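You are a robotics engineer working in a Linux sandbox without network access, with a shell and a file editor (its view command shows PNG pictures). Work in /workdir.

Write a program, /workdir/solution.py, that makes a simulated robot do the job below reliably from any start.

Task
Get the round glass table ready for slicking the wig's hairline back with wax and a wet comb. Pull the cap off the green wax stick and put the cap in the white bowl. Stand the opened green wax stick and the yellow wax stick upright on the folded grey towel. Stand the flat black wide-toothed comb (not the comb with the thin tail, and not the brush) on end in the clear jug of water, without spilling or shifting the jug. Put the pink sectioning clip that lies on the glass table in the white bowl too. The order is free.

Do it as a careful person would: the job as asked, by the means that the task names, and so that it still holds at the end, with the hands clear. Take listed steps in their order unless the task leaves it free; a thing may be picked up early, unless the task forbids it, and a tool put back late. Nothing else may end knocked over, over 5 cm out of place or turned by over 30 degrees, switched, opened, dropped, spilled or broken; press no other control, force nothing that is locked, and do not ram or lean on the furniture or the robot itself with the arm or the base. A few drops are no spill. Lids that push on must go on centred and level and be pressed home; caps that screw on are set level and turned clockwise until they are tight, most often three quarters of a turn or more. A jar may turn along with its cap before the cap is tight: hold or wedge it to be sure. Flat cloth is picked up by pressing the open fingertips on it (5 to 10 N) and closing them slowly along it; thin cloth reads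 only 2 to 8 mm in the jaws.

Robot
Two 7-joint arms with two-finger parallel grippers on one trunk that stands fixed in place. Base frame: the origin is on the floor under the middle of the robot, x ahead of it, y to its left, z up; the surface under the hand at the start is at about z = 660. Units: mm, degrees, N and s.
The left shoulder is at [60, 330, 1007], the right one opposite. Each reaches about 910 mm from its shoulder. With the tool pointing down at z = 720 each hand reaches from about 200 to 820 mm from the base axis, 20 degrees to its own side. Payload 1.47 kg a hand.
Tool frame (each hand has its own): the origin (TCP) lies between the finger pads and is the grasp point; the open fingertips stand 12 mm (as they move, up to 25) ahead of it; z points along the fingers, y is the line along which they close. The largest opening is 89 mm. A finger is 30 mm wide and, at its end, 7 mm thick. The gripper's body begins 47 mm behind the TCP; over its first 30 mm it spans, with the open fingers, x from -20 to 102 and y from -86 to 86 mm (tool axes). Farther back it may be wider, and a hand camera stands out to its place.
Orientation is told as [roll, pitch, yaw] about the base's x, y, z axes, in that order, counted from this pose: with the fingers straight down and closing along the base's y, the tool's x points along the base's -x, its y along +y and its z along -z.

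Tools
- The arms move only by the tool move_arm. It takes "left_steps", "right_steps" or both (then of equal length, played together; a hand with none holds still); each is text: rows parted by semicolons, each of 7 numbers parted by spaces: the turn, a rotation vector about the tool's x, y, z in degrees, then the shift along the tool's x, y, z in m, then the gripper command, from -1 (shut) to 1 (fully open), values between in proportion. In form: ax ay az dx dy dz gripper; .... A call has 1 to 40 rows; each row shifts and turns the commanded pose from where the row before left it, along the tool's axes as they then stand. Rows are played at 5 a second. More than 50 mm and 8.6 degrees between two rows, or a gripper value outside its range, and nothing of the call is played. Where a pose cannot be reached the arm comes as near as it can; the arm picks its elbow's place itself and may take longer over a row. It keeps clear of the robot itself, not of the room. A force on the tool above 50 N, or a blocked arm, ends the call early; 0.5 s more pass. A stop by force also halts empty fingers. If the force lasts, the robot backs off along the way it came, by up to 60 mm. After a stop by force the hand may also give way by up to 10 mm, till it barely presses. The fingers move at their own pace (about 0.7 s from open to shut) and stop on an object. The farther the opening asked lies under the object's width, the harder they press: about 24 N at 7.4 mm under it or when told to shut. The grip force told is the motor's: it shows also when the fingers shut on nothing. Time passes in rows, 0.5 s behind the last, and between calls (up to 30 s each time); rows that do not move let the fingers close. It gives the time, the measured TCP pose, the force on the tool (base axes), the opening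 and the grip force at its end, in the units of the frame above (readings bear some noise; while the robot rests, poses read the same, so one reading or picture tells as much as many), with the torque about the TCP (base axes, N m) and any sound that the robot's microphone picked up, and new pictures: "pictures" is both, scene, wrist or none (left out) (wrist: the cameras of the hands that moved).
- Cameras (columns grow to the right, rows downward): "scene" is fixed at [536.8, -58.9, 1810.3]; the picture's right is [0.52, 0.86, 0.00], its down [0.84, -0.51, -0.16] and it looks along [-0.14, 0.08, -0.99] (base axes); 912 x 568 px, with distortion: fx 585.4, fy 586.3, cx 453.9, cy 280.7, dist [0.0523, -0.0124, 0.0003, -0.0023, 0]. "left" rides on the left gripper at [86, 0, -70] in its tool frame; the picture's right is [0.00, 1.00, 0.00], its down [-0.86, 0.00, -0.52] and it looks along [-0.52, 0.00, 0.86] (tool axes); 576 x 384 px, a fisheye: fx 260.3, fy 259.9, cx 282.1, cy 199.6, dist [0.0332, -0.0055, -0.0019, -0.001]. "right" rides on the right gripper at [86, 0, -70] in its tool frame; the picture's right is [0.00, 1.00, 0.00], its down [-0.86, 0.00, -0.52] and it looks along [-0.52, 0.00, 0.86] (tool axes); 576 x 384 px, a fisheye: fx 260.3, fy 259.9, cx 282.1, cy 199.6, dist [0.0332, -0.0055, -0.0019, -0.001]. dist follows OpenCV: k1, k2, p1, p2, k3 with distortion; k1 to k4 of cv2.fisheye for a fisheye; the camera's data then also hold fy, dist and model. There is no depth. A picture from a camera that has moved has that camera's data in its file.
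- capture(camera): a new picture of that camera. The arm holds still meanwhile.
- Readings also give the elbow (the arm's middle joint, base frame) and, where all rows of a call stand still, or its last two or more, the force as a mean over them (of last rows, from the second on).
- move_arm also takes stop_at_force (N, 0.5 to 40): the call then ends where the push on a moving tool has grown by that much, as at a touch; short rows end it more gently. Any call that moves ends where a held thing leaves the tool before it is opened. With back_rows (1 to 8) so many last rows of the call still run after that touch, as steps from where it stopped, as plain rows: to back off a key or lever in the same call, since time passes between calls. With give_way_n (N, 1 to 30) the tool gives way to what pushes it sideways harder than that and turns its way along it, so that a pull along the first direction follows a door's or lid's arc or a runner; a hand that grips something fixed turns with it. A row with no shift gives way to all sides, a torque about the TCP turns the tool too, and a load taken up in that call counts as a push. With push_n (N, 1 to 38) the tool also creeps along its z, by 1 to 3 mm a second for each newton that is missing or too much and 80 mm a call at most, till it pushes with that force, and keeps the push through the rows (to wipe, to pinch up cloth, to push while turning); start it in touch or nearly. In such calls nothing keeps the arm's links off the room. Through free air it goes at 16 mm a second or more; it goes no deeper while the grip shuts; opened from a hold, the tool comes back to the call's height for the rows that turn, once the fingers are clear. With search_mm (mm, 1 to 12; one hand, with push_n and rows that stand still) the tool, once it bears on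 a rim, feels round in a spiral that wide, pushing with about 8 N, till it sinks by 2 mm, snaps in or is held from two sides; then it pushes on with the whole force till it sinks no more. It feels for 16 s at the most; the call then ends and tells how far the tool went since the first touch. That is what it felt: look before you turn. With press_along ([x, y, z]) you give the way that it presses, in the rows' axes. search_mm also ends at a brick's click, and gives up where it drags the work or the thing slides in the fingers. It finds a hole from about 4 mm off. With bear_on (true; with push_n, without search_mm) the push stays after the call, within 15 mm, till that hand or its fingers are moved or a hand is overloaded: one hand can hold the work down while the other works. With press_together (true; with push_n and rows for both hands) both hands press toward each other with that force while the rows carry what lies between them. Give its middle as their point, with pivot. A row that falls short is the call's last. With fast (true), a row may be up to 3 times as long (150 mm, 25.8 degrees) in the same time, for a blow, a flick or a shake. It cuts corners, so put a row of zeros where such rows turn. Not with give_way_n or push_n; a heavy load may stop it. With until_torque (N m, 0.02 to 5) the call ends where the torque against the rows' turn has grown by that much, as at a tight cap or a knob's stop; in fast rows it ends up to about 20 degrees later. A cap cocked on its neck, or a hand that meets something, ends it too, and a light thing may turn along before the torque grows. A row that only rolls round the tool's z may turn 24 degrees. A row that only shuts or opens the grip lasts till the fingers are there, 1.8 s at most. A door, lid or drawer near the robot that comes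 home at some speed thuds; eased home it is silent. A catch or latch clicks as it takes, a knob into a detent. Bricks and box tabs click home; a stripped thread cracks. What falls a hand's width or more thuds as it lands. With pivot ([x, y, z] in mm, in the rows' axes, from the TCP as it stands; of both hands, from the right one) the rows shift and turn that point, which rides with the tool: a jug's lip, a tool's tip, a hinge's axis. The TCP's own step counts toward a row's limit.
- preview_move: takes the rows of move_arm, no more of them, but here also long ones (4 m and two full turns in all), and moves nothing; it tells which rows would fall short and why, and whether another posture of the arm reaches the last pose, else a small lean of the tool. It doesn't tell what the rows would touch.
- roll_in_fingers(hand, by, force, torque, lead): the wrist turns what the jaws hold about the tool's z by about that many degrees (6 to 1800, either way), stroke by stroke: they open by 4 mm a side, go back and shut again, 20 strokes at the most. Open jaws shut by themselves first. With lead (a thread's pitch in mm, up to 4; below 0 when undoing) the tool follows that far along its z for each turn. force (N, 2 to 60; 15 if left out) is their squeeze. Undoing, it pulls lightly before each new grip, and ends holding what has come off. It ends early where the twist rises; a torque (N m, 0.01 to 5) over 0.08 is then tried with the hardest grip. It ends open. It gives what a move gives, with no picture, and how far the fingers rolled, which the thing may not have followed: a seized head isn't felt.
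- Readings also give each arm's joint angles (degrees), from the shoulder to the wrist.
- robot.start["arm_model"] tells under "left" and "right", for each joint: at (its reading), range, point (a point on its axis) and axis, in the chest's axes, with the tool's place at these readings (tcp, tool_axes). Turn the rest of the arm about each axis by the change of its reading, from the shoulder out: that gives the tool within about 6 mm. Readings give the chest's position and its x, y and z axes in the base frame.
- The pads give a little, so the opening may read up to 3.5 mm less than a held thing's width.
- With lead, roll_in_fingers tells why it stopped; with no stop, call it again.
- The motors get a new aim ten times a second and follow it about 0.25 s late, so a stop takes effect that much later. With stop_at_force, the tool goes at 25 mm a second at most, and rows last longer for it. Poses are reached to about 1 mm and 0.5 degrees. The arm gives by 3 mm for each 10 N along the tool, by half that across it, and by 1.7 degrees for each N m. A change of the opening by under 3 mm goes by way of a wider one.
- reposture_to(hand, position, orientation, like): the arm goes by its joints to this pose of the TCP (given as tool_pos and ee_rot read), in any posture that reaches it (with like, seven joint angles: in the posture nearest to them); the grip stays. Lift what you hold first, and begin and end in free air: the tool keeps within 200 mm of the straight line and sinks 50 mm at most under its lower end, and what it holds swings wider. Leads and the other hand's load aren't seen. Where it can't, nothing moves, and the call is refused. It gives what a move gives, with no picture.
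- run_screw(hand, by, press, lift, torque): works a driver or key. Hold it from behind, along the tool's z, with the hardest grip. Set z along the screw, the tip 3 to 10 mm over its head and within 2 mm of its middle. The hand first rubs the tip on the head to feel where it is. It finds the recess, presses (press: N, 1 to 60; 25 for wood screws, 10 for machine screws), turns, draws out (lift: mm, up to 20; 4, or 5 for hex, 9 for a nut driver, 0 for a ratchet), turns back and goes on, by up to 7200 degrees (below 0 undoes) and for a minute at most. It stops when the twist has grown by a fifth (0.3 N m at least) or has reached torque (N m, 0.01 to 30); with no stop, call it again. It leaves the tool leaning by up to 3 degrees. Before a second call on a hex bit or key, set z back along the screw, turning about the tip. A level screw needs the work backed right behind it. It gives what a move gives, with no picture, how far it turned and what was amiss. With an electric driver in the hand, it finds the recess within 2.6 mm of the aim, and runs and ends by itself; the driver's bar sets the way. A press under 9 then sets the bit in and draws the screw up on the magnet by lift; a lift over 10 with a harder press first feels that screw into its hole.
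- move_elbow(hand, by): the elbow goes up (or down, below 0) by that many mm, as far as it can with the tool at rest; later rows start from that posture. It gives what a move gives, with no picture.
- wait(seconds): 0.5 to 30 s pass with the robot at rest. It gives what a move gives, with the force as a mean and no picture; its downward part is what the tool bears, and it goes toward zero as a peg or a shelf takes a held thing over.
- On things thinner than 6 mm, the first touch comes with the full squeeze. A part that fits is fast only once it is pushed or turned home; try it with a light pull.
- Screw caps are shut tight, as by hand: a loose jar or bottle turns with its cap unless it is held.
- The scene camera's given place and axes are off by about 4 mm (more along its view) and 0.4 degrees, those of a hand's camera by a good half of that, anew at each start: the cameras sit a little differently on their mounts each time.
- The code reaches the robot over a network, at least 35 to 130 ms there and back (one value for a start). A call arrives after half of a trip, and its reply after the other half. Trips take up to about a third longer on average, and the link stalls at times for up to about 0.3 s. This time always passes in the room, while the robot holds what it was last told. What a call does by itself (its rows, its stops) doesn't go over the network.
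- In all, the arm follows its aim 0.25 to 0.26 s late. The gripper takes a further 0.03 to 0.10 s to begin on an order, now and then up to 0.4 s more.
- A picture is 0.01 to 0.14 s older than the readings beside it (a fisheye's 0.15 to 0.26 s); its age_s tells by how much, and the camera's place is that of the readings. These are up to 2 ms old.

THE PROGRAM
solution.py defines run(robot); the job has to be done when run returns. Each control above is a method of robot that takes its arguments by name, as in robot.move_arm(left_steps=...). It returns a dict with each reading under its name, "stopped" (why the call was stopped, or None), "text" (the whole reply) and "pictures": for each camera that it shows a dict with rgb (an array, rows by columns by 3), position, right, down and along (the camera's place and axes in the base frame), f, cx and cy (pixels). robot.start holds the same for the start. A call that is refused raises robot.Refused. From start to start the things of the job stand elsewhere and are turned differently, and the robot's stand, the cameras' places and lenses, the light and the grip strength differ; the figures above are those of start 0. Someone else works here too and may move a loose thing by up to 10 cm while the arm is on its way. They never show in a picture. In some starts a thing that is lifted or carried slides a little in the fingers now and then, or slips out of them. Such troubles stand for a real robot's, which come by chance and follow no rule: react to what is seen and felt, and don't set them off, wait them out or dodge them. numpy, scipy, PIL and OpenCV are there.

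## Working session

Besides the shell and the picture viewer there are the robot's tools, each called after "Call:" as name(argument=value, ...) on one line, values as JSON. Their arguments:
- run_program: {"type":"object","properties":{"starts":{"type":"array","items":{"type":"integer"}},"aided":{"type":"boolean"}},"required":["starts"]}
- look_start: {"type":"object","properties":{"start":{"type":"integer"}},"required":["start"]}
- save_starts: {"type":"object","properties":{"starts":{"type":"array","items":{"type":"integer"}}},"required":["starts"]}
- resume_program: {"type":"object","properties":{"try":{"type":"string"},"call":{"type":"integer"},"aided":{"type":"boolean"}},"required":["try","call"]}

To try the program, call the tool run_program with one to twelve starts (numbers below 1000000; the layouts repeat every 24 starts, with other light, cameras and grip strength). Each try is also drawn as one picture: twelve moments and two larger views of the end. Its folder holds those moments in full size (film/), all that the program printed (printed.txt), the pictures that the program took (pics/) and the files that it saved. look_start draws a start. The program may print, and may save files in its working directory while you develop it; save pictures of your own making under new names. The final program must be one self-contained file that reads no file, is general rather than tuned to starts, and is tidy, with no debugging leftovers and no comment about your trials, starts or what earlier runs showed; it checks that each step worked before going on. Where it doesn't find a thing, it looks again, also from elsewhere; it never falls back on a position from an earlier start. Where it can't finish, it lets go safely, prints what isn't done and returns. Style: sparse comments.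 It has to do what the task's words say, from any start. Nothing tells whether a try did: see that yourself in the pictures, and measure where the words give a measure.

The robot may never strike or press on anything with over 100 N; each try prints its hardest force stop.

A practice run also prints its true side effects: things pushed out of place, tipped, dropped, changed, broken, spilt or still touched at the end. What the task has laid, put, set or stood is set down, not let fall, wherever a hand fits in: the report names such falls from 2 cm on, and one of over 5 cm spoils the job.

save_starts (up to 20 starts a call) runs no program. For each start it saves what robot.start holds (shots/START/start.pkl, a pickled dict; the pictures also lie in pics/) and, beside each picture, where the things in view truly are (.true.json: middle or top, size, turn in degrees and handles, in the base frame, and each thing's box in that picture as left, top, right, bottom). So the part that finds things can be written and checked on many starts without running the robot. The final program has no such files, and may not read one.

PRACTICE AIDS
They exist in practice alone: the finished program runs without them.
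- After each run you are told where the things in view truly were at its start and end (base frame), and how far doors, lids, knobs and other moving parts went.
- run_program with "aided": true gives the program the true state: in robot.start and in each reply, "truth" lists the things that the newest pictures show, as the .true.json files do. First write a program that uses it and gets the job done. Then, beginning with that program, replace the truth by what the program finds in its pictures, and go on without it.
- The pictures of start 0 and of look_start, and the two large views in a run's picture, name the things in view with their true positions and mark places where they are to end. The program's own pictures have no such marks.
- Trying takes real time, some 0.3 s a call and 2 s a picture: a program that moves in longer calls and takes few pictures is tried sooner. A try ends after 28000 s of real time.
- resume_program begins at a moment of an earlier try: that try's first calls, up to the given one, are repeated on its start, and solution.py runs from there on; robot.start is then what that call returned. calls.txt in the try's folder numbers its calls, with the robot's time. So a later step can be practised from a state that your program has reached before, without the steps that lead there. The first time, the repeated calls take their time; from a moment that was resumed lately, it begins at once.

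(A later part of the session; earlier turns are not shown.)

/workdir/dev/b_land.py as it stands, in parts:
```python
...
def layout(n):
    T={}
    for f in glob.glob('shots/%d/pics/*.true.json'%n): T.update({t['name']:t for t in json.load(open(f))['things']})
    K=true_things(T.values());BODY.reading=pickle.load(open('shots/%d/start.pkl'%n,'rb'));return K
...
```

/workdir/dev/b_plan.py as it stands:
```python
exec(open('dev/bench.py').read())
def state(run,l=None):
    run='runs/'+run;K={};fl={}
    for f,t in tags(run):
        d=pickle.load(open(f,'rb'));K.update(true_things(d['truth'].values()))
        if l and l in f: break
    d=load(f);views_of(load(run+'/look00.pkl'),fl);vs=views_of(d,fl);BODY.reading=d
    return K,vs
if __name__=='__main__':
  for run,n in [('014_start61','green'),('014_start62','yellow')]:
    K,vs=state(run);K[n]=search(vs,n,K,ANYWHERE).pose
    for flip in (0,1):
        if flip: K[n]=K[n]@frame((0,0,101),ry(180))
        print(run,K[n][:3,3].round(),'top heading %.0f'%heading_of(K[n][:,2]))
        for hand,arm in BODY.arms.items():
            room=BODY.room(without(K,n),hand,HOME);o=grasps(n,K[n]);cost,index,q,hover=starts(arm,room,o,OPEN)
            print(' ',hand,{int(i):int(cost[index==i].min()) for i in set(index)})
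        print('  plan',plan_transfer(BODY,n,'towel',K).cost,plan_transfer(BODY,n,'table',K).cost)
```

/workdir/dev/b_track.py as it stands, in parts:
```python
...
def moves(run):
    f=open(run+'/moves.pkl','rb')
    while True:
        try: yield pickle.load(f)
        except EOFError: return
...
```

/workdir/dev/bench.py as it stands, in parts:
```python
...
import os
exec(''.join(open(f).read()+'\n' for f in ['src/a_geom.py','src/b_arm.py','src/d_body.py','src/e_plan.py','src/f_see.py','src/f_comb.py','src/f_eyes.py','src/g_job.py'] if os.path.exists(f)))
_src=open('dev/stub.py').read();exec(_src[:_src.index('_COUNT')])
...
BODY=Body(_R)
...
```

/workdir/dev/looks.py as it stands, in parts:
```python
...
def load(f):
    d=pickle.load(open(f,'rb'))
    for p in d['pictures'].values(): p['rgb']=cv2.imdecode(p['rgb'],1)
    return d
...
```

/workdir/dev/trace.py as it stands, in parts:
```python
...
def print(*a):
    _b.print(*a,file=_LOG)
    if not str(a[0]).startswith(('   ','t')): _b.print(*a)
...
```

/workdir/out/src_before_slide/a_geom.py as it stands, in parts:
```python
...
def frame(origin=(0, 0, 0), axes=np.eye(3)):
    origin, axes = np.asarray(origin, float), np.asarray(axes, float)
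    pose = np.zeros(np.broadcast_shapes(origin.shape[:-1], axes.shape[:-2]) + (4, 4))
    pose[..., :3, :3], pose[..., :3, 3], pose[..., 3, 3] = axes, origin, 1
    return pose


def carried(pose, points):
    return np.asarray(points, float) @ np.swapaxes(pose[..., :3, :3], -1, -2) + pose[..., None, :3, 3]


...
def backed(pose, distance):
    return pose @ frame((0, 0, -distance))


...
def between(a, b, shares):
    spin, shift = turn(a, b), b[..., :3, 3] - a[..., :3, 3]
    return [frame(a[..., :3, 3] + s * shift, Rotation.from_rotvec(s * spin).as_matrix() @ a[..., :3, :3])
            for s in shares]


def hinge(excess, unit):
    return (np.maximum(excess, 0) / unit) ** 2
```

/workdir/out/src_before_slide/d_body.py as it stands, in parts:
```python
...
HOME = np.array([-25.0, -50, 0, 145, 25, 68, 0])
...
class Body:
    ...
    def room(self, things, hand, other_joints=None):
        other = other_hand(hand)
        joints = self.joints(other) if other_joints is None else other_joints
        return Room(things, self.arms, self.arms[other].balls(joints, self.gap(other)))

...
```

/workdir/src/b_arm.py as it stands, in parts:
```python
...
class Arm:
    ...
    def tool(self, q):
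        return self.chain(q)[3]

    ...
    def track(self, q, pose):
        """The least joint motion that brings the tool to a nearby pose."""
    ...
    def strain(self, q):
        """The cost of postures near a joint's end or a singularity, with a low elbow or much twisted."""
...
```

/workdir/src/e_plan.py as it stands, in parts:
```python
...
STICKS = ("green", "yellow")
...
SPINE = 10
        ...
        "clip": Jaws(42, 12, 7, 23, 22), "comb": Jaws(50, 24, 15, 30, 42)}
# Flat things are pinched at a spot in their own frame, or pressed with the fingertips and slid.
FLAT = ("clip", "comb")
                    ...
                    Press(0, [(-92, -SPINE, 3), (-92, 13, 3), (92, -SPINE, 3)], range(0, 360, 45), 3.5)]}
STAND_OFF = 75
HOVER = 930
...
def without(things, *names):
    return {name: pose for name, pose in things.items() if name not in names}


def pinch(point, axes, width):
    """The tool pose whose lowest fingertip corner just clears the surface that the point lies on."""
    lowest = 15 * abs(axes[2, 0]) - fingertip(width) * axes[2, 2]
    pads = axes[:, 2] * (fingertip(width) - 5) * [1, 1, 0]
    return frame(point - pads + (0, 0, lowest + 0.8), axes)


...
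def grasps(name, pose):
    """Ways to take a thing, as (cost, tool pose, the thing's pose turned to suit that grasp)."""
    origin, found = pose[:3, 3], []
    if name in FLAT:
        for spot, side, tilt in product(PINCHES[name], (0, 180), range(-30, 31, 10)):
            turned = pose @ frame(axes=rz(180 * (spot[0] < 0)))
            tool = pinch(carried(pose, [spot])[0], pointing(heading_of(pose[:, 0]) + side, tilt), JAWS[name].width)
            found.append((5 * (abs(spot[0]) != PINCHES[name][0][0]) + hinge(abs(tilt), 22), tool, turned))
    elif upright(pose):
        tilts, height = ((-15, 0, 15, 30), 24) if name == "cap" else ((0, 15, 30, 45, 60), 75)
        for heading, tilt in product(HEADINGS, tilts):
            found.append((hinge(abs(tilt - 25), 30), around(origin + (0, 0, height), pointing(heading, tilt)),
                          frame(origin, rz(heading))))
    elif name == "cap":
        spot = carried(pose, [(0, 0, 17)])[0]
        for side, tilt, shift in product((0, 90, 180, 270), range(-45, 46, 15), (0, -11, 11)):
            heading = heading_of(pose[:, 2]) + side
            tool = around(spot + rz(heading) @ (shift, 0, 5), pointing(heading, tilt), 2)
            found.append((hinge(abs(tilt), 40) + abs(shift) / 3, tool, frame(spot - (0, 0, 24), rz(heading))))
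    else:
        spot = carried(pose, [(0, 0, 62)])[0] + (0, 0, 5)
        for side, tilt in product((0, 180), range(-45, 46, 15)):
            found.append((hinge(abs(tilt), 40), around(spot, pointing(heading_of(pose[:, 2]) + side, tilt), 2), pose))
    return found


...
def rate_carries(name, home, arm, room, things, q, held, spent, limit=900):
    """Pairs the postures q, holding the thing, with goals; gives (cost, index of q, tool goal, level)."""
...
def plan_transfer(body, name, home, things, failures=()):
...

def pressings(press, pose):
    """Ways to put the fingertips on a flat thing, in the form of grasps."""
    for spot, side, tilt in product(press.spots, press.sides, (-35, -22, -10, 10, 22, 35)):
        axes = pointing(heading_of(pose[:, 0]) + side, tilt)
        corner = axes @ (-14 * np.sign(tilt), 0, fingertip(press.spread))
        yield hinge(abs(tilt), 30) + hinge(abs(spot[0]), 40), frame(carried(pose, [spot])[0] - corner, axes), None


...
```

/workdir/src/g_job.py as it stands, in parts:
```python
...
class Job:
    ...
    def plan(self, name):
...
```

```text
truly, at the start (base frame, mm): green hair wax stick middle [610.0, -150.0, 718.0], turned 90.0 degrees; tint bowl middle [469.0, -186.0, 689.0], turned 144.0 degrees; folded hand towel middle [515.0, 177.0, 687.0], turned 84.0 degrees; yellow hair wax stick middle [828.0, -227.0, 718.0], turned 68.0 degrees; wide-tooth comb middle [286.0, 83.0, 663.0], turned 132.0 degrees; water jug middle [700.0, 234.0, 717.0], turned -68.0 degrees; sectioning clip middle [655.0, -211.0, 665.0], turned 15.0 degrees; wax stick cap middle [610.0, -150.0, 766.0], turned 90.0 degrees; foam mousse pump middle [451.0, 400.0, 821.0], slid to -0.0 (shut 0.0, open 13.0); foam mousse bottle middle [450.0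, 400.0, 733.0], turned 90.0 degrees
truly, at the end (base frame, mm): green hair wax stick middle [508.0, 128.0, 774.0], turned 89.0 degrees; tint bowl middle [470.0, -186.0, 689.0], turned 144.0 degrees; folded hand towel middle [515.0, 177.0, 687.0], turned 84.0 degrees; yellow hair wax stick middle [527.0, 252.0, 774.0], turned 128.0 degrees; wide-tooth comb middle [286.0, 83.0, 663.0], turned 132.0 degrees; water jug middle [700.0, 234.0, 717.0], turned -68.0 degrees; sectioning clip middle [453.0, -196.0, 696.0], turned 159.0 degrees; foam mousse pump middle [451.0, 400.0, 821.0], slid to -0.0 (shut 0.0, open 13.0); yellow stick wax middle [527.0, 252.0, 815.0], slid to 8.0 (shut 0.0, open 8.0); foam mousse bottle middle [450.0, 400.0, 733.0], turned 90.0 degrees; yellow wax stick twist base middle [527.0, 252.0, 721.0], turned to 540.0 degrees (shut 0.0, open 540.0); pink clip jaw middle [456.0, -197.0, 701.0], turned to -0.0 degrees (shut 0.0, open 28.0)
truly, parts that move: foam mousse pump slides from 0 (shut) to 13 (open) mm: -0 at the start, -0 to -0 on the way, -0 at the end; pink clip jaw turns from 0 (shut) to 28 (open) degrees: -0 at the start, -0 to 0.6 on the way, -0 at the end; green wax stick twist base turns from 0 (shut) to 540 (open) degrees: -0 at the start, -0 to 0.4 on the way, 0.2 at the end; yellow stick wax slides from 0 (shut) to 8 (open) mm: 8 at the start, 8 to 8 on the way, 8 at the end; yellow wax stick twist base turns from 0 (shut) to 540 (open) degrees: 540 at the start, 540 to 540 on the way, 540 at the end
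Looking again: the fingertips did not touch where they should.
Looking again: the fingertips did not touch where they should.
Looking again: the fingertips did not touch where they should.
Looking again: the fingertips did not touch where they should.
Looking again: the fingertips did not touch where they should.
Looking again: the fingertips did not touch where they should.
Looking again: the fingertips did not touch where they should.
Looking again: the fingertips did not touch where they should.
Looking again: the fingertips did not touch where they should.
Looking again: the fingertips did not touch where they should.
Looking again: the fingertips did not touch where they should.
Looking again: the fingertips did not touch where they should.
Looking again: the fingertips did not touch where they should.
Looking again: the fingertips did not touch where they should.
Not done: the comb does not stand in the jug.

start 130: the program ran to its end; ended at 650 s after 437 calls; force stops 0; side effects: none; picture: runs/025_start130/film.png
truly, at the start (base frame, mm): green hair wax stick middle [467.0, -113.0, 718.0], turned 45.0 degrees; tint bowl middle [317.0, -29.0, 689.0], turned 47.0 degrees; folded hand towel middle [627.0, 148.0, 687.0], turned 66.0 degrees; yellow hair wax stick middle [565.0, -322.0, 718.0], turned 23.0 degrees; wide-tooth comb middle [418.0, 299.0, 663.0], turned -62.0 degrees; water jug middle [764.0, -60.0, 717.0], turned -167.0 degrees; sectioning clip middle [536.0, -44.0, 665.0], turned 131.0 degrees; wax stick cap middle [467.0, -113.0, 766.0], turned 45.0 degrees; yellow stick wax middle [565.0, -322.0, 760.0], slid to 8.0 (shut 0.0, open 8.0); pink clip jaw middle [537.0, -44.0, 672.0], turned to -0.0 degrees (shut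 0.0, open 28.0); green wax stick twist base middle [467.0, -113.0, 666.0], turned to -0.0 degrees (shut 0.0, open 540.0); foam mousse pump middle [744.0, 388.0, 821.0], slid to -0.0 (shut 0.0, open 13.0)
truly, at the end (base frame, mm): green hair wax stick middle [648.0, 202.0, 774.0], turned 31.0 degrees; tint bowl middle [320.0, -31.0, 689.0], turned 48.0 degrees; folded hand towel middle [627.0, 148.0, 687.0], turned 66.0 degrees; yellow hair wax stick middle [604.0, 99.0, 774.0], turned -22.0 degrees; wide-tooth comb middle [417.0, 299.0, 663.0], turned -62.0 degrees; water jug middle [764.0, -60.0, 717.0], turned -167.0 degrees; sectioning clip middle [303.0, -40.0, 695.0], turned -31.0 degrees
truly, parts that move: yellow stick wax slides from 0 (shut) to 8 (open) mm: 8 at the start, 8 to 8 on the way, 8 at the end; pink clip jaw turns from 0 (shut) to 28 (open) degrees: -0 at the start, -0 to -0 on the way, -0 at the end; green wax stick twist base turns from 0 (shut) to 540 (open) degrees: -0 at the start, -0 to 0.4 on the way, 0.2 at the end; foam mousse pump slides from 0 (shut) to 13 (open) mm: -0 at the start, -0 to -0 on the way, -0 at the end; yellow wax stick twist base turns from 0 (shut) to 540 (open) degrees: 540 at the start, 539.6 to 540 on the way, 539.6 at the end
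Looking again: the clip has moved.
Looking again: the fingertips did not touch where they should.
Looking again: the fingertips did not touch where they should.
Looking again: the fingertips did not touch where they should.
Looking again: the fingertips did not touch where they should.
Looking again: the fingertips did not touch where they should.
Looking again: the fingertips did not touch where they should.
Looking again: the fingertips did not touch where they should.
Looking again: the fingertips did not touch where they should.
Looking again: the fingertips did not touch where they should.
Looking again: the fingertips did not touch where they should.
Looking again: the fingertips did not touch where they should.
Looking again: the fingertips did not touch where they should.
Looking again: the fingertips did not touch where they should.
Not done: the comb does not stand in the jug.

start 131: the program ran to its end; ended at 758 s after 450 calls; force stops 0; side effects: none; picture: runs/025_start131/film.png
truly, at the start (base frame, mm): green hair wax stick middle [510.0, -100.0, 718.0], turned 90.0 degrees; tint bowl middle [385.0, -125.0, 689.0], turned -90.0 degrees; folded hand towel middle [430.0, 130.0, 687.0], turned 90.0 degrees; yellow hair wax stick middle [727.0, -177.0, 718.0], turned 68.0 degrees; wide-tooth comb middle [236.0, 298.0, 663.0], turned 52.0 degrees; water jug middle [629.0, 196.0, 717.0], turned 52.0 degrees; sectioning clip middle [518.0, -201.0, 665.0], turned -154.0 degrees; wax stick cap middle [510.0, -100.0, 766.0], turned 90.0 degrees; foam mousse pump middle [351.0, 450.0, 821.0], slid to -0.0 (shut 0.0, open 13.0); pink clip jaw middle [518.0, -200.0, 672.0], turned to -0.0 degrees (shut 0.0, open 28.0); green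 wax stick twist base middle [510.0, -100.0, 666.0], turned to -0.0 degrees (shut 0.0, open 540.0); yellow stick wax middle [727.0, -177.0, 760.0], slid to 8.0 (shut 0.0, open 8.0); foam mousse bottle middle [350.0, 450.0, 733.0], turned 90.0 degrees
truly, at the end (base frame, mm): green hair wax stick middle [431.0, 187.0, 774.0], turned 78.0 degrees; tint bowl middle [386.0, -124.0, 689.0], turned -90.0 degrees; folded hand towel middle [430.0, 130.0, 687.0], turned 90.0 degrees; yellow hair wax stick middle [431.0, 74.0, 774.0], turned -172.0 degrees; wide-tooth comb middle [236.0, 221.0, 663.0], turned 52.0 degrees; water jug middle [629.0, 196.0, 717.0], turned 52.0 degrees; sectioning clip middle [380.0, -143.0, 695.0], turned 12.0 degrees; foam mousse pump middle [351.0, 450.0, 821.0], slid to -0.0 (shut 0.0, open 13.0); foam mousse bottle middle [350.0, 450.0, 733.0], turned 90.0 degrees; yellow stick wax middle [431.0, 74.0, 815.0], slid to 8.0 (shut 0.0, open 8.0); green wax stick twist base middle [431.0, 187.0, 721.0], turned to -0.0 degrees (shut 0.0, open 540.0)
truly, parts that move: foam mousse pump slides from 0 (shut) to 13 (open) mm: -0 at the start, -0 to -0 on the way, -0 at the end; pink clip jaw turns from 0 (shut) to 28 (open) degrees: -0 at the start, -0 to -0 on the way, -0 at the end; green wax stick twist base turns from 0 (shut) to 540 (open) degrees: -0 at the start, -0 to 0.1 on the way, -0 at the end; yellow stick wax slides from 0 (shut) to 8 (open) mm: 8 at the start, 8 to 8 on the way, 8 at the end; yellow wax stick twist base turns from 0 (shut) to 540 (open) degrees: 540 at the start, 539.9 to 540 on the way, 539.9 at the end
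Looking again: the fingertips did not touch where they should.
Looking again: the fingertips did not touch where they should.
Looking again: the fingertips did not touch where they should.
Looking again: the fingertips did not touch where they should.
Looking again: the fingertips did not touch where they should.
Looking again: the fingertips did not touch where they should.
Looking again: the fingertips did not touch where they should.
Looking again: the fingertips did not touch where they should.
Looking again: the fingertips did not touch where they should.
Looking again: the fingertips did not touch where they should.
Looking again: the fingertips did not touch where they should.
Looking again: the fingertips did not touch where they should.
Looking again: the comb is not where it was.
Not done: the comb does not stand in the jug.

start 132: the program ran to its end; ended at 641 s after 434 calls; force stops 0; side effects: none; picture: runs/025_start132/film.png
truly, at the start (base frame, mm): green hair wax stick middle [467.0, -113.0, 718.0], turned 45.0 degrees; tint bowl middle [366.0, -38.0, 689.0], turned -48.0 degrees; folded hand towel middle [688.0, 242.0, 687.0], turned 134.0 degrees; yellow hair wax stick middle [565.0, -322.0, 718.0], turned 23.0 degrees; wide-tooth comb middle [477.0, 352.0, 663.0], turned -106.0 degrees; water jug middle [876.0, -5.0, 717.0], turned 70.0 degrees; sectioning clip middle [490.0, -246.0, 665.0], turned -137.0 degrees; wax stick cap middle [467.0, -113.0, 766.0], turned 45.0 degrees; yellow stick wax middle [565.0, -322.0, 760.0], slid to 8.0 (shut 0.0, open 8.0); pink clip jaw middle [491.0, -245.0, 672.0], turned to -0.0 degrees (shut 0.0, open 28.0); green wax stick twist base middle [467.0, -113.0, 666.0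], turned to -0.0 degrees (shut 0.0, open 540.0); yellow wax stick twist base middle [565.0, -322.0, 666.0], turned to 540.0 degrees (shut 0.0, open 540.0)
truly, at the end (base frame, mm): green hair wax stick middle [648.0, 282.0, 774.0], turned 116.0 degrees; tint bowl middle [367.0, -38.0, 689.0], turned -48.0 degrees; folded hand towel middle [688.0, 242.0, 687.0], turned 134.0 degrees; yellow hair wax stick middle [726.0, 201.0, 774.0], turned 143.0 degrees; wide-tooth comb middle [477.0, 352.0, 663.0], turned -106.0 degrees; water jug middle [876.0, -5.0, 717.0], turned 70.0 degrees; sectioning clip middle [353.0, -52.0, 696.0], turned 174.0 degrees
truly, parts that move: yellow stick wax slides from 0 (shut) to 8 (open) mm: 8 at the start, 8 to 8 on the way, 8 at the end; pink clip jaw turns from 0 (shut) to 28 (open) degrees: -0 at the start, -0 to 0.4 on the way, -0 at the end; green wax stick twist base turns from 0 (shut) to 540 (open) degrees: -0 at the start, -0 to 0.5 on the way, 0.3 at the end; yellow wax stick twist base turns from 0 (shut) to 540 (open) degrees: 540 at the start, 539.8 to 540 on the way, 539.8 at the end; foam mousse pump slides from 0 (shut) to 13 (open) mm: -0 at the start, -0 to -0 on the way, -0 at the end
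Looking again: the clip is not where it was.
Looking again: the fingertips did not touch where they should.
Looking again: the fingertips did not touch where they should.
Looking again: the fingertips did not touch where they should.
Looking again: the fingertips did not touch where they should.
Looking again: the fingertips did not touch where they should.
Looking again: the fingertips did not touch where they should.
Looking again: the fingertips did not touch where they should.
Looking again: the fingertips did not touch where they should.
Looking again: the fingertips did not touch where they should.
Looking again: the fingertips did not touch where they should.
Looking again: the fingertips did not touch where they should.
Looking again: the fingertips did not touch where they should.
Looking again: the fingertips did not touch where they should.
Not done: the comb does not stand in the jug.

start 133: the program ran to its end; ended at 716 s after 443 calls; force stops 0; side effects: none; picture: runs/025_start133/film.png
truly, at the start (base frame, mm): green hair wax stick middle [510.0, -100.0, 718.0], turned 90.0 degrees; tint bowl middle [362.0, -79.0, 689.0], turned -18.0 degrees; folded hand towel middle [430.0, 198.0, 687.0], turned -153.0 degrees; yellow hair wax stick middle [727.0, -177.0, 718.0], turned 68.0 degrees; wide-tooth comb middle [225.0, 61.0, 663.0], turned 98.0 degrees; water jug middle [768.0, 184.0, 717.0], turned -135.0 degrees; sectioning clip middle [656.0, 13.0, 665.0], turned 170.0 degrees; wax stick cap middle [510.0, -100.0, 766.0], turned 90.0 degrees; green wax stick twist base middle [510.0, -100.0, 666.0], turned to -0.0 degrees (shut 0.0, open 540.0); yellow stick wax middle [727.0, -177.0, 760.0], slid to 8.0 (shut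 0.0, open 8.0); foam mousse pump middle [351.0, 450.0, 821.0], slid to -0.0 (shut 0.0, open 13.0); yellow wax stick twist base middle [727.0, -177.0, 666.0], turned to 540.0 degrees (shut 0.0, open 540.0); pink clip jaw middle [657.0, 13.0, 672.0], turned to -0.0 degrees (shut 0.0, open 28.0); foam mousse bottle middle [350.0, 450.0, 733.0], turned 90.0 degrees
truly, at the end (base frame, mm): green hair wax stick middle [489.0, 230.0, 774.0], turned 61.0 degrees; tint bowl middle [362.0, -79.0, 689.0], turned -19.0 degrees; folded hand towel middle [430.0, 198.0, 687.0], turned -153.0 degrees; yellow hair wax stick middle [389.0, 178.0, 774.0], turned 53.0 degrees; wide-tooth comb middle [226.0, 60.0, 663.0], turned 98.0 degrees; water jug middle [768.0, 184.0, 717.0], turned -135.0 degrees; sectioning clip middle [342.0, -89.0, 696.0], turned -101.0 degrees; foam mousse pump middle [351.0, 450.0, 821.0], slid to -0.0 (shut 0.0, open 13.0); yellow stick wax middle [389.0, 178.0, 815.0], slid to 8.0 (shut 0.0, open 8.0); foam mousse bottle middle [350.0, 450.0, 733.0], turned 90.0 degrees; green wax stick twist base middle [489.0, 230.0, 721.0], turned to 0.1 degrees (shut 0.0, open 540.0); yellow wax stick twist base middle [389.0, 178.0, 721.0], turned to 540.0 degrees (shut 0.0, open 540.0)
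truly, parts that move: green wax stick twist base turns from 0 (shut) to 540 (open) degrees: -0 at the start, -0 to 0.1 on the way, 0.1 at the end; yellow stick wax slides from 0 (shut) to 8 (open) mm: 8 at the start, 8 to 8 on the way, 8 at the end; foam mousse pump slides from 0 (shut) to 13 (open) mm: -0 at the start, -0 to -0 on the way, -0 at the end; yellow wax stick twist base turns from 0 (shut) to 540 (open) degrees: 540 at the start, 540 to 540 on the way, 540 at the end; pink clip jaw turns from 0 (shut) to 28 (open) degrees: -0 at the start, -0 to 0.6 on the way, -0 at the end
Looking again: the fingertips did not touch where they should.
Looking again: the fingertips did not touch where they should.
Looking again: the fingertips did not touch where they should.
Looking again: the fingertips did not touch where they should.
Looking again: the fingertips did not touch where they should.
Looking again: the fingertips did not touch where they should.
Looking again: the fingertips did not touch where they should.
Looking again: the fingertips did not touch where they should.
Looking again: the fingertips did not touch where they should.
Looking again: the fingertips did not touch where they should.
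Looking again: the fingertips did not touch where they should.
Looking again: the fingertips did not touch where they should.
Looking again: the fingertips did not touch where they should.
Looking again: stopped in row 6 (left hand): the force on the tool changed by as much as was asked; the commanded pose now lies on the row's line, as far along as the tool got.
Not done: the comb does not stand in the jug.

start 134: the program ran to its end; ended at 760 s after 445 calls; force stops 0; side effects: none; picture: runs/025_start134/film.png
truly, at the start (base frame, mm): green hair wax stick middle [560.0, -50.0, 718.0], turned 90.0 degrees; tint bowl middle [401.0, -73.0, 689.0], turned 91.0 degrees; folded hand towel middle [472.0, 223.0, 687.0], turned -109.0 degrees; yellow hair wax stick middle [777.0, -127.0, 718.0], turned 68.0 degrees; wide-tooth comb middle [247.0, 129.0, 663.0], turned 67.0 degrees; water jug middle [715.0, 136.0, 717.0], turned -172.0 degrees; sectioning clip middle [720.0, -4.0, 665.0], turned -155.0 degrees; wax stick cap middle [560.0, -50.0, 766.0], turned 90.0 degrees; foam mousse pump middle [401.0, 500.0, 821.0], slid to -0.0 (shut 0.0, open 13.0); green wax stick twist base middle [560.0, -50.0, 666.0], turned to -0.0 degrees (shut 0.0, open 540.0); foam mousse bottle middle [400.0, 500.0, 733.0], turned 90.0 degrees; yellow stick wax middle [777.0, -127.0, 760.0], slid to 8.0 (shut 0.0, open 8.0)
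truly, at the end (base frame, mm): green hair wax stick middle [489.0, 279.0, 774.0], turned 151.0 degrees; tint bowl middle [402.0, -74.0, 689.0], turned 91.0 degrees; folded hand towel middle [472.0, 223.0, 687.0], turned -109.0 degrees; yellow hair wax stick middle [456.0, 175.0, 774.0], turned -171.0 degrees; wide-tooth comb middle [247.0, 131.0, 663.0], turned 66.0 degrees; water jug middle [715.0, 136.0, 717.0], turned -172.0 degrees; sectioning clip middle [397.0, -91.0, 695.0], turned -154.0 degrees; foam mousse pump middle [401.0, 500.0, 821.0], slid to -0.0 (shut 0.0, open 13.0); yellow stick wax middle [456.0, 175.0, 815.0], slid to 8.0 (shut 0.0, open 8.0); foam mousse bottle middle [400.0, 500.0, 733.0], turned 90.0 degrees; green wax stick twist base middle [489.0, 279.0, 721.0], turned to -0.0 degrees (shut 0.0, open 540.0); yellow wax stick twist base middle [456.0, 175.0, 721.0], turned to 539.9 degrees (shut 0.0, open 540.0)
truly, parts that move: foam mousse pump slides from 0 (shut) to 13 (open) mm: -0 at the start, -0 to -0 on the way, -0 at the end; green wax stick twist base turns from 0 (shut) to 540 (open) degrees: -0 at the start, -0 to 0.3 on the way, -0 at the end; yellow stick wax slides from 0 (shut) to 8 (open) mm: 8 at the start, 8 to 8 on the way, 8 at the end; yellow wax stick twist base turns from 0 (shut) to 540 (open) degrees: 540 at the start, 539.9 to 540 on the way, 539.9 at the end; pink clip jaw turns from 0 (shut) to 28 (open) degrees: -0 at the start, -0 to -0 on the way, -0 at the end
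Looking again: the fingertips did not touch where they should.
Looking again: the fingertips did not touch where they should.
Looking again: the fingertips did not touch where they should.
Looking again: the fingertips did not touch where they should.
Looking again: the fingertips did not touch where they should.
Looking again: the fingertips did not touch where they should.
Looking again: the fingertips did not touch where they should.
Looking again: the fingertips did not touch where they should.
Looking again: the fingertips did not touch where they should.
Looking again: the fingertips did not touch where they should.
Looking again: stopped in row 6 (left hand): the force on the tool changed by as much as was asked; the commanded pose now lies on the row's line, as far along as the tool got.
Looking again: the fingertips did not touch where they should.
Looking again: the fingertips did not touch where they should.
Looking again: the fingertips did not touch where they should.
Not done: the comb does not stand in the jug.

start 135: the program ran to its end; ended at 681 s after 439 calls; force stops 0; side effects: none; picture: runs/025_start135/film.png
truly, at the start (base frame, mm): green hair wax stick middle [396.0, -113.0, 718.0], turned 45.0 degrees; tint bowl middle [332.0, 18.0, 689.0], turned 18.0 degrees; folded hand towel middle [540.0, 144.0, 687.0], turned 152.0 degrees; yellow hair wax stick middle [495.0, -322.0, 718.0], turned 23.0 degrees; wide-tooth comb middle [415.0, 374.0, 663.0], turned 77.0 degrees; water jug middle [719.0, -36.0, 717.0], turned 1.0 degrees; sectioning clip middle [358.0, -211.0, 665.0], turned 128.0 degrees; wax stick cap middle [396.0, -113.0, 766.0], turned 45.0 degrees; foam mousse pump middle [673.0, 388.0,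 821.0], slid to -0.0 (shut 0.0, open 13.0); yellow stick wax middle [495.0, -322.0, 760.0], slid to 8.0 (shut 0.0, open 8.0); pink clip jaw middle [358.0, -211.0, 672.0], turned to -0.0 degrees (shut 0.0, open 28.0); green wax stick twist base middle [396.0, -113.0, 666.0], turned to -0.0 degrees (shut 0.0, open 540.0)
truly, at the end (base frame, mm): green hair wax stick middle [593.0, 115.0, 774.0], turned 62.0 degrees; tint bowl middle [335.0, 19.0, 689.0], turned 16.0 degrees; folded hand towel middle [540.0, 144.0, 687.0], turned 152.0 degrees; yellow hair wax stick middle [495.0, 170.0, 774.0], turned 23.0 degrees; wide-tooth comb middle [415.0, 374.0, 663.0], turned 77.0 degrees; water jug middle [719.0, -36.0, 717.0], turned 1.0 degrees; sectioning clip middle [353.0, 42.0, 698.0], turned 109.0 degrees; yellow stick wax middle [495.0, 170.0, 815.0], slid to 8.0 (shut 0.0, open 8.0); foam mousse pump middle [673.0, 388.0, 821.0], slid to -0.0 (shut 0.0, open 13.0); yellow wax stick twist base middle [495.0, 170.0, 721.0], turned to 539.4 degrees (shut 0.0, open 540.0)
truly, parts that move: foam mousse pump slides from 0 (shut) to 13 (open) mm: -0 at the start, -0 to -0 on the way, -0 at the end; yellow stick wax slides from 0 (shut) to 8 (open) mm: 8 at the start, 8 to 8 on the way, 8 at the end; pink clip jaw turns from 0 (shut) to 28 (open) degrees: -0 at the start, -0 to 0.5 on the way, -0 at the end; green wax stick twist base turns from 0 (shut) to 540 (open) degrees: -0 at the start, -0 to -0 on the way, 0 at the end; yellow wax stick twist base turns from 0 (shut) to 540 (open) degrees: 540 at the start, 539.4 to 540 on the way, 539.4 at the end
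Looking again: the fingertips did not touch where they should.
Looking again: the fingertips did not touch where they should.
Looking again: the fingertips did not touch where they should.
Looking again: the fingertips did not touch where they should.
Looking again: the fingertips did not touch where they should.
Looking again: the fingertips did not touch where they should.
Looking again: the fingertips did not touch where they should.
Looking again: the fingertips did not touch where they should.
Looking again: the fingertips did not touch where they should.
Looking again: the fingertips did not touch where they should.
Looking again: the fingertips did not touch where they should.
Looking again: the fingertips did not touch where they should.
Looking again: the fingertips did not touch where they should.
Looking again: the fingertips did not touch where they should.
Not done: the comb does not stand in the jug.

start 136: the program ran to its end; ended at 659 s after 422 calls; force stops 0; side effects: none; picture: runs/025_start136/film.png
truly, at the start (base frame, mm): green hair wax stick middle [467.0, -113.0, 718.0], turned 45.0 degrees; tint bowl middle [333.0, -8.0, 689.0], turned -18.0 degrees; folded hand towel middle [703.0, 126.0, 687.0], turned 45.0 degrees; yellow hair wax stick middle [565.0, -322.0, 718.0], turned 23.0 degrees; wide-tooth comb middle [410.0, 311.0, 663.0], turned 131.0 degrees; water jug middle [872.0, -42.0, 717.0], turned 89.0 degrees; sectioning clip middle [399.0, -226.0, 665.0], turned -151.0 degrees; wax stick cap middle [467.0, -113.0, 766.0], turned 45.0 degrees; yellow stick wax middle [565.0, -322.0, 760.0], slid to 8.0 (shut 0.0, open 8.0); pink clip jaw middle [399.0, -226.0, 672.0], turned to -0.0 degrees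 (shut 0.0, open 28.0); green wax stick twist base middle [467.0, -113.0, 666.0], turned to -0.0 degrees (shut 0.0, open 540.0)
truly, at the end (base frame, mm): green hair wax stick middle [742.0, 173.0, 774.0], turned 61.0 degrees; tint bowl middle [333.0, -7.0, 689.0], turned -18.0 degrees; folded hand towel middle [703.0, 126.0, 687.0], turned 45.0 degrees; yellow hair wax stick middle [665.0, 92.0, 774.0], turned 9.0 degrees; wide-tooth comb middle [410.0, 311.0, 663.0], turned 131.0 degrees; water jug middle [872.0, -42.0, 717.0], turned 89.0 degrees; sectioning clip middle [317.0, -14.0, 695.0], turned -36.0 degrees
truly, parts that move: yellow stick wax slides from 0 (shut) to 8 (open) mm: 8 at the start, 8 to 8 on the way, 8 at the end; pink clip jaw turns from 0 (shut) to 28 (open) degrees: -0 at the start, -0 to -0 on the way, -0 at the end; green wax stick twist base turns from 0 (shut) to 540 (open) degrees: -0 at the start, -0 to 0.6 on the way, -0 at the end; foam mousse pump slides from 0 (shut) to 13 (open) mm: -0 at the start, -0 to -0 on the way, -0 at the end; yellow wax stick twist base turns from 0 (shut) to 540 (open) degrees: 540 at the start, 539.9 to 540 on the way, 540 at the end
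Looking again: the left arm did not get to its posture.
Looking again: the fingertips did not touch where they should.
Looking again: the fingertips did not touch where they should.
Looking again: the fingertips did not touch where they should.
Looking again: the fingertips did not touch where they should.
Looking again: the fingertips did not touch where they should.
Looking again: the fingertips did not touch where they should.
Looking again: the fingertips did not touch where they should.
Looking again: the fingertips did not touch where they should.
Looking again: the fingertips did not touch where they should.
Looking again: the fingertips did not touch where they should.
Looking again: the fingertips did not touch where they should.
Looking again: the fingertips did not touch where they should.
Looking again: the fingertips did not touch where they should.
Not done: the comb does not stand in the jug.

start 137: the program ran to its end; ended at 790 s after 418 calls; force stops 0; side effects: none; picture: runs/025_start137/film.png
truly, at the start (base frame, mm): green hair wax stick middle [537.0, -113.0, 718.0], turned 45.0 degrees; tint bowl middle [427.0, -55.0, 689.0], turned -152.0 degrees; folded hand towel middle [745.0, 175.0, 687.0], turned 48.0 degrees; yellow hair wax stick middle [636.0, -322.0, 718.0], turned 23.0 degrees; wide-tooth comb middle [488.0, 251.0, 663.0], turned 136.0 degrees; water jug middle [860.0, 16.0, 717.0], turned -78.0 degrees; sectioning clip middle [551.0, 12.0, 665.0], turned 132.0 degrees; yellow stick wax middle [636.0, -322.0, 760.0], slid to 8.0 (shut 0.0, open 8.0); wax stick cap middle [537.0, -113.0, 766.0], turned 45.0 degrees; yellow wax stick twist base middle [636.0, -322.0, 666.0], turned to 540.0 degrees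 (shut 0.0, open 540.0); green wax stick twist base middle [537.0, -113.0, 666.0], turned to -0.0 degrees (shut 0.0, open 540.0); tail comb middle [785.0, -311.0, 662.0], turned 70.0 degrees; pink clip jaw middle [551.0, 12.0, 672.0], turned to -0.0 degrees (shut 0.0, open 28.0)
truly, at the end (base frame, mm): green hair wax stick middle [701.0, 134.0, 774.0], turned 62.0 degrees; tint bowl middle [428.0, -56.0, 689.0], turned -152.0 degrees; folded hand towel middle [745.0, 175.0, 687.0], turned 48.0 degrees; yellow hair wax stick middle [636.0, -322.0, 718.0], turned 23.0 degrees; wide-tooth comb middle [489.0, 251.0, 663.0], turned 136.0 degrees; water jug middle [860.0, 16.0, 717.0], turned -78.0 degrees; sectioning clip middle [429.0, -74.0, 695.0], turned 154.0 degrees; yellow stick wax middle [636.0, -322.0, 760.0], slid to 8.0 (shut 0.0, open 8.0)
truly, parts that move: yellow stick wax slides from 0 (shut) to 8 (open) mm: 8 at the start, 8 to 8 on the way, 8 at the end; yellow wax stick twist base turns from 0 (shut) to 540 (open) degrees: 540 at the start, 540 to 540 on the way, 540 at the end; green wax stick twist base turns from 0 (shut) to 540 (open) degrees: -0 at the start, -0 to 0.9 on the way, 0.9 at the end; pink clip jaw turns from 0 (shut) to 28 (open) degrees: -0 at the start, -0 to -0 on the way, -0 at the end; foam mousse pump slides from 0 (shut) to 13 (open) mm: -0 at the start, -0 to -0 on the way, -0 at the end
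Looking again: the fingertips did not touch where they should.
Looking again: the fingertips did not touch where they should.
Looking again: the fingertips did not touch where they should.
Looking again: the fingertips did not touch where they should.
Looking again: the fingertips did not touch where they should.
Looking again: the fingertips did not touch where they should.
Looking again: the fingertips did not touch where they should.
Looking again: the fingertips did not touch where they should.
Looking again: the fingertips did not touch where they should.
Looking again: the fingertips did not touch where they should.
Looking again: the fingertips did not touch where they should.
Looking again: the fingertips did not touch where they should.
Looking again: the fingertips did not touch where they should.
Looking again: the fingertips did not touch where they should.
Looking again: the fingertips did not touch where they should.
Not done: the yellow stick does not stand on the towel; the comb does not stand in the jug.
```

```bash
cd /workdir && grep -E "STEP|touch " runs/025_start135/log.txt | sed -n 7,14p | cut -c1-120; grep -h touch runs/019_start8*/log.txt | grep -E "gap (49|50)" | head -3; echo; grep -n -B12 -A6 "above\|50 N\|blocked" runs/025_start126/log.txt | grep -v "^[0-9]*-      " | cut -c1-220 | head -40; echo; grep -B8 -A2 "did not get" runs/025_start136/log.txt | cut -c1-260; echo; grep -E "STEP" runs/025_start137/log.txt
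```

```text
t185 STEP clip right cost 3.0 bowl
   t208 r [ 340. -191.  684.] gap 42.3 touch 
   t224 r [354.  52. 737.] gap 12.6 touch 
t235 STEP comb left cost 4.4 jug
   t255 l [409. 305. 685.] gap 50.1 touch 
Looking again: the fingertips did not touch where they should.
t262 STEP comb right cost 2.4 jug
   t285 r [406. 310. 685.] gap 49.9 touch 
   t78 l [ 236. -296.  698.] gap 49.2 touch 
   t361 r [ 248. -109.  685.] gap 49.7 touch 
   t413 r [478. 118. 685.] gap 50.1 touch 

287-t739 STEP comb left cost 16.2 slide0
288-   look61 left comb - t774 cpu289 shift [-6.  7.  0.]
290-   look62 left comb - t776 cpu289 shift [-6.  7.  0.]
292-   look63 left comb - t778 cpu289 shift [-6.  7.  0.]
294:   t782 l [357. 403. 692.] gap 0.1 stopped in row 2 (left hand): the force on the tool passed its limit at 50 N (the readings are from after the stop); the commanded pose is now the mea 
295-Looking again: the fingertips did not touch where they should.
296-   look64 survey t791 cpu290 shift [-6.  7.  0.]

      jug: ANY jug q0.90 s1.00 v2.5 e6.4 -> at [874. -47. 660.] ERR 6
      bottle: ANY bottle q0.69 s0.89 v0.9 e8.6 -> at [745. 396. 660.]
      yellow: yellow q0.75 s0.83 v1.3 e6.8 -> at [ 568. -317.  660.] ERR 6
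      green: capped q0.87 s0.91 v1.9 e6.5 -> at [ 469. -108.  660.] ERR 6
      clip: clip q0.85 s0.94 v1.7 e4.9 -> at [ 401. -222.  660.] ERR 5
      comb: ANY comb q0.75 s1.00 v2.4 e4.5 -> at [412. 314. 663.] ERR 3
t9 STEP cap right cost 1.8 bowl
   refused left [ 401. -146.  930.] [ 78.  40.  -1.  87. -65.  92. 130.] it found no way there; nothing moved
Looking again: the left arm did not get to its posture.
   look01 survey t29 cpu16 shift [11.  2.  0.]
      towel: towel q0.81 s0.97 v1.8 e6.5 -> kept ERR 6

t9 STEP cap left cost 1.6 bowl
t97 STEP green left cost 0.0 towel
t139 STEP clip right cost 0.4 bowl
t194 STEP comb left cost 4.4 jug
t228 STEP comb left cost 7.6 jug
t261 STEP comb left cost 9.1 jug
t299 STEP comb left cost 9.5 jug
t337 STEP comb left cost 17.2 jug
t372 STEP comb left cost 17.5 jug
t404 STEP comb left cost 18.0 jug
t442 STEP comb left cost 12.5 slide66
t487 STEP comb left cost 12.4 slide66
t531 STEP comb left cost 12.4 slide66
t573 STEP comb left cost 12.4 slide66
t616 STEP comb left cost 12.8 slide66
t663 STEP comb left cost 12.8 slide66
t708 STEP comb left cost 12.8 slide66
t749 STEP comb left cost 12.8 slide66
```

```bash
cd /workdir && python - <<'E'
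s=open('src/e_plan.py').read()
a=s.index('# Flat things are');b=s.index('STAND_OFF = 75')
s=s[:a]+'''# Flat things are pinched at a spot of their outline, or pressed with the fingertips and slid.
FLAT = ("clip", "comb")
PINCHES = {"clip": ((25, 0), (-25, 0), (38, 0), (-38, 0)), "comb": ((63, -SPINE), (45, -SPINE), (86, -SPINE))}
Press = namedtuple("Press", "spread spots sides height slack")
PRESSES = {"clip": [Press(0, ((-46, 0), (0, 0), (46, 0)), range(0, 360, 45), 13, 10)],
           "comb": [Press(66, [(along, -SPINE) for along in (-55, -25, 0, 25, 55)], (-90, 90), 6, 3.5),
                    Press(0, ((-92, -SPINE), (-92, 13), (92, -SPINE)), range(0, 360, 45), 6, 3.5)]}
'''+s[b:]
s=s.replace('''def pinch(point''','''def beneath(name, pose, spot):
    """The point of the surface under a spot of a flat thing."""
    return carried(pose, [(*spot, 0)])[0] - (0, 0, 3 * (name == "comb"))


def pinch(point''')
s=s.replace("pinch(carried(pose, [spot])[0], pointing","pinch(beneath(name, pose, spot), pointing")
s=s.replace("def pressings(press, pose):","def pressings(name, pose, press):").replace("pressings(press, pose)","pressings(name, pose, press)")
s=s.replace('''        yield hinge(abs(tilt), 30) + hinge(abs(spot[0]), 40), frame(carried(pose, [spot])[0] - corner, axes), None''','''        tool = frame(beneath(name, pose, spot) + (0, 0, press.height) - corner, axes)
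        yield hinge(abs(tilt), 30) + hinge(abs(spot[0]), 40), tool, None''')
open('src/e_plan.py','w').write(s)
E
cat > dev/t.py <<'E'
exec(open('dev/b_plan.py').read().split("if __name__")[0])
f=open('runs/025_start126/moves.pkl','rb');M=[]
while True:
    try: M.append(pickle.load(f))
    except EOFError: break
for i,m in enumerate(M):
    if m[4]!='preview' and not m[6] and abs(m[3][-1][0,3]-357)<6 and abs(m[3][-1][1,3]-403)<6:
        for x in M[i-1:i+1]: print(x[0],x[1].round(),x[2][:3,3].round(1),[p[:3,3].round(1) for p in x[3]],x[4],x[5].round(),x[6],BODY.arms[x[0]].tool(x[5])[:3,3].round(1),x[2][:3,2].round(2), BODY.arms[x[0]].strain(x[1][None]))
class J(Job):
    def __init__(s,K): s.body=BODY;s.things=K;s.failures=[]
K,vs=state('025_start137','look15');K['cap']=frame(K['bowl'][:3,3]+(-8,-8,4));print({n:p[:3,3].round() for n,p in K.items()})
p=J(K).plan('yellow');print(p.cost,p.hand,p.home)
E
python dev/t.py; grep -n -E " 7[78][0-9]\.. s" runs/025_start126/calls.txt
```

```text
left [-13.   9.   0. 158. -36.  17. 131.] [359.2 397.8 720.8] [array([357.3, 403.6, 693.3])] {'pace': 5, 'stop_at_force': 4} [-10.  16.  -5. 156. -46.  12. 138.] True [357.2 402.8 693. ] [-0.05  0.16 -0.98] [0.]
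left [-10.  16.  -5. 156. -46.  12. 138.] [357.3 403.6 693.3] [array([357.3, 403.6, 676.3])] {'pace': 4, 'stop_at_force': 3} [-10.  16.  -5. 156. -46.  12. 138.] False [357.1 402.9 691.9] [-0.05  0.16 -0.98] [0.]
{'green': array([701., 134., 716.]), 'yellow': array([ 636., -322.,  660.]), 'bowl': array([428., -56., 660.]), 'towel': array([745., 175., 660.]), 'comb': array([488., 251., 663.]), 'jug': array([858.,  26., 660.]), 'clip': array([429., -74., 663.]), 'cap': array([420., -64., 664.]), 'bottle': array([813., 389., 660.])}
35.94135802469136 right table
382:382 770.4 s reposture_to
383:383 772.2 s reposture_to
384:384 772.3 s preview_move
385:385 772.4 s preview_move
386:386 773.6 s move_arm
387:387 773.7 s capture
388:388 776.0 s move_arm
389:389 776.1 s capture
390:390 778.1 s move_arm
391:391 778.1 s capture
392:392 779.5 s move_arm
393:393 781.3 s move_arm
394:394 782.2 s move_arm
395:395 785.9 s move_arm
396:396 787.8 s reposture_to
397:397 789.6 s reposture_to
```

```bash
cd /workdir && grep -h -E "gap 0\.[0-9] " runs/025_*/log.txt | cut -c1-130; grep -h -B7 "comb is not where" runs/025_*/log.txt | cut -c1-150
```

```text
   t782 l [357. 403. 692.] gap 0.1 stopped in row 2 (left hand): the force on the tool passed its limit at 50 N (the readings are 
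   t832 l [363. 385. 692.] gap 0.1 touch 
   t928 l [362. 396. 692.] gap 0.3 touch 
   t753 r [235. 194. 692.] gap 0.0 touch 
   t514 l [292.  28. 692.] gap 0.3 touch 
   t552 l [279.  60. 692.] gap 0.0 touch 
   t589 r [290.  28. 693.] gap 0.0 touch 
   t627 r [299.  30. 693.] gap 0.2 touch 
   t663 r [282.  43. 692.] gap 0.0 touch 
   t701 r [280.  46. 692.] gap 0.1 touch 
   t419 r [303. 367. 694.] gap 0.0 touch 
   t457 r [285. 382. 688.] gap 0.3 touch 
   t574 r [270. 303. 692.] gap 0.1 touch 
   t612 r [294. 289. 692.] gap 0.0 touch 
   t647 r [276. 299. 694.] gap 0.1 touch 
      green: green q0.83 s0.83 v1.7 e6.7 -> kept ERR 2
      cap: cap q0.88 s0.77 v1.2 e6.1 -> kept ERR 3
      clip: clip q0.86 s0.84 v1.3 e5.8 -> kept ERR 7
      comb: comb q0.57 s1.00 v1.6 e6.5 ANY comb q0.57 s1.00 v1.6 e6.5 -> kept ERR 1
t710 STEP comb right cost 16.8 slide0
   look71 right comb - t726 cpu265 shift [6. 2. 0.]
      comb: comb q0.37 s0.64 v0.3 e6.8 -> LOST
Looking again: the comb is not where it was.
--
      green: green q0.77 s0.80 v1.2 e7.5 -> kept ERR 2
      cap: cap q0.91 s0.84 v1.6 e7.2 -> kept
      clip: clip q0.79 s0.85 v1.1 e7.2 -> kept ERR 3
      comb: comb q0.80 s1.00 v2.5 e6.8 -> kept ERR 3
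t732 STEP comb right cost 17.8 slide0
   look73 right comb - t751 cpu206 shift [11. -2.  0.]
      comb: comb q0.33 s0.64 v0.2 e6.8 -> LOST
Looking again: the comb is not where it was.
```

```bash
cd /workdir && cat > dev/b_order.py <<'E'
exec(open("dev/b_land.py").read().rsplit("if __name__",1)[0])
def step(K,name):
    p=plan_transfer(BODY,name,'towel',K)
    if p.hand is None: return np.inf,K
    arm=BODY.arms[p.hand];q=p.hover[None]
    for pose in between(arm.tool(p.hover),backed(p.tool,75),np.linspace(0,1,5))+between(backed(p.tool,75),p.tool,np.linspace(0,1,4)): q=arm.track(q,pose[None])
    c,_,tools,_=rate_carries(name,'towel',arm,BODY.room(without(K,name),p.hand,HOME),K,q,p.held[None],np.zeros(1),500)
    return p.cost,{**K,name:tools[c.argmin()]@p.held}
for n in range(int(sys.argv[1]),24,2):
    K=layout(n)
    if not {'towel','bowl','jug','yellow','green'}<=set(K): continue
    K['cap']=frame(K['bowl'][:3,3]+(-8,-8,4));out=[]
    for a,b in (STICKS,STICKS[::-1]):
        c1,K2=step(K,a);out+=[c1,step(K2,b)[0]]
    print(n,'green first %.0f %.0f | yellow first %.0f %.0f'%tuple(out),flush=True)
E
export OMP_NUM_THREADS=1 OPENBLAS_NUM_THREADS=1; (python dev/b_order.py 0 > out/l0.txt & python dev/b_order.py 1 > out/l1.txt; wait); sort -n out/l0.txt out/l1.txt | paste - -
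```

```text
0 green first 0 1 | yellow first 0 1	1 green first 0 0 | yellow first 0 0
2 green first 0 0 | yellow first 0 0	3 green first 0 1 | yellow first 0 2
4 green first 0 0 | yellow first 0 0	5 green first 0 0 | yellow first 0 3
6 green first 0 0 | yellow first 0 3	7 green first 0 0 | yellow first 0 0
8 green first 0 0 | yellow first 0 0	9 green first 0 1 | yellow first 0 0
10 green first 0 0 | yellow first 0 3	11 green first 0 0 | yellow first 0 0
12 green first 0 1 | yellow first 1 0	13 green first 0 0 | yellow first 0 0
14 green first 0 1 | yellow first 0 1	15 green first 0 0 | yellow first 0 0
16 green first 0 0 | yellow first 0 2	17 green first 0 197 | yellow first 0 2
18 green first 0 0 | yellow first 0 0	19 green first 0 0 | yellow first 0 0
20 green first 0 0 | yellow first 0 0	21 green first 0 0 | yellow first 0 0
22 green first 0 1 | yellow first 0 3	23 green first 0 1 | yellow first 0 0
```

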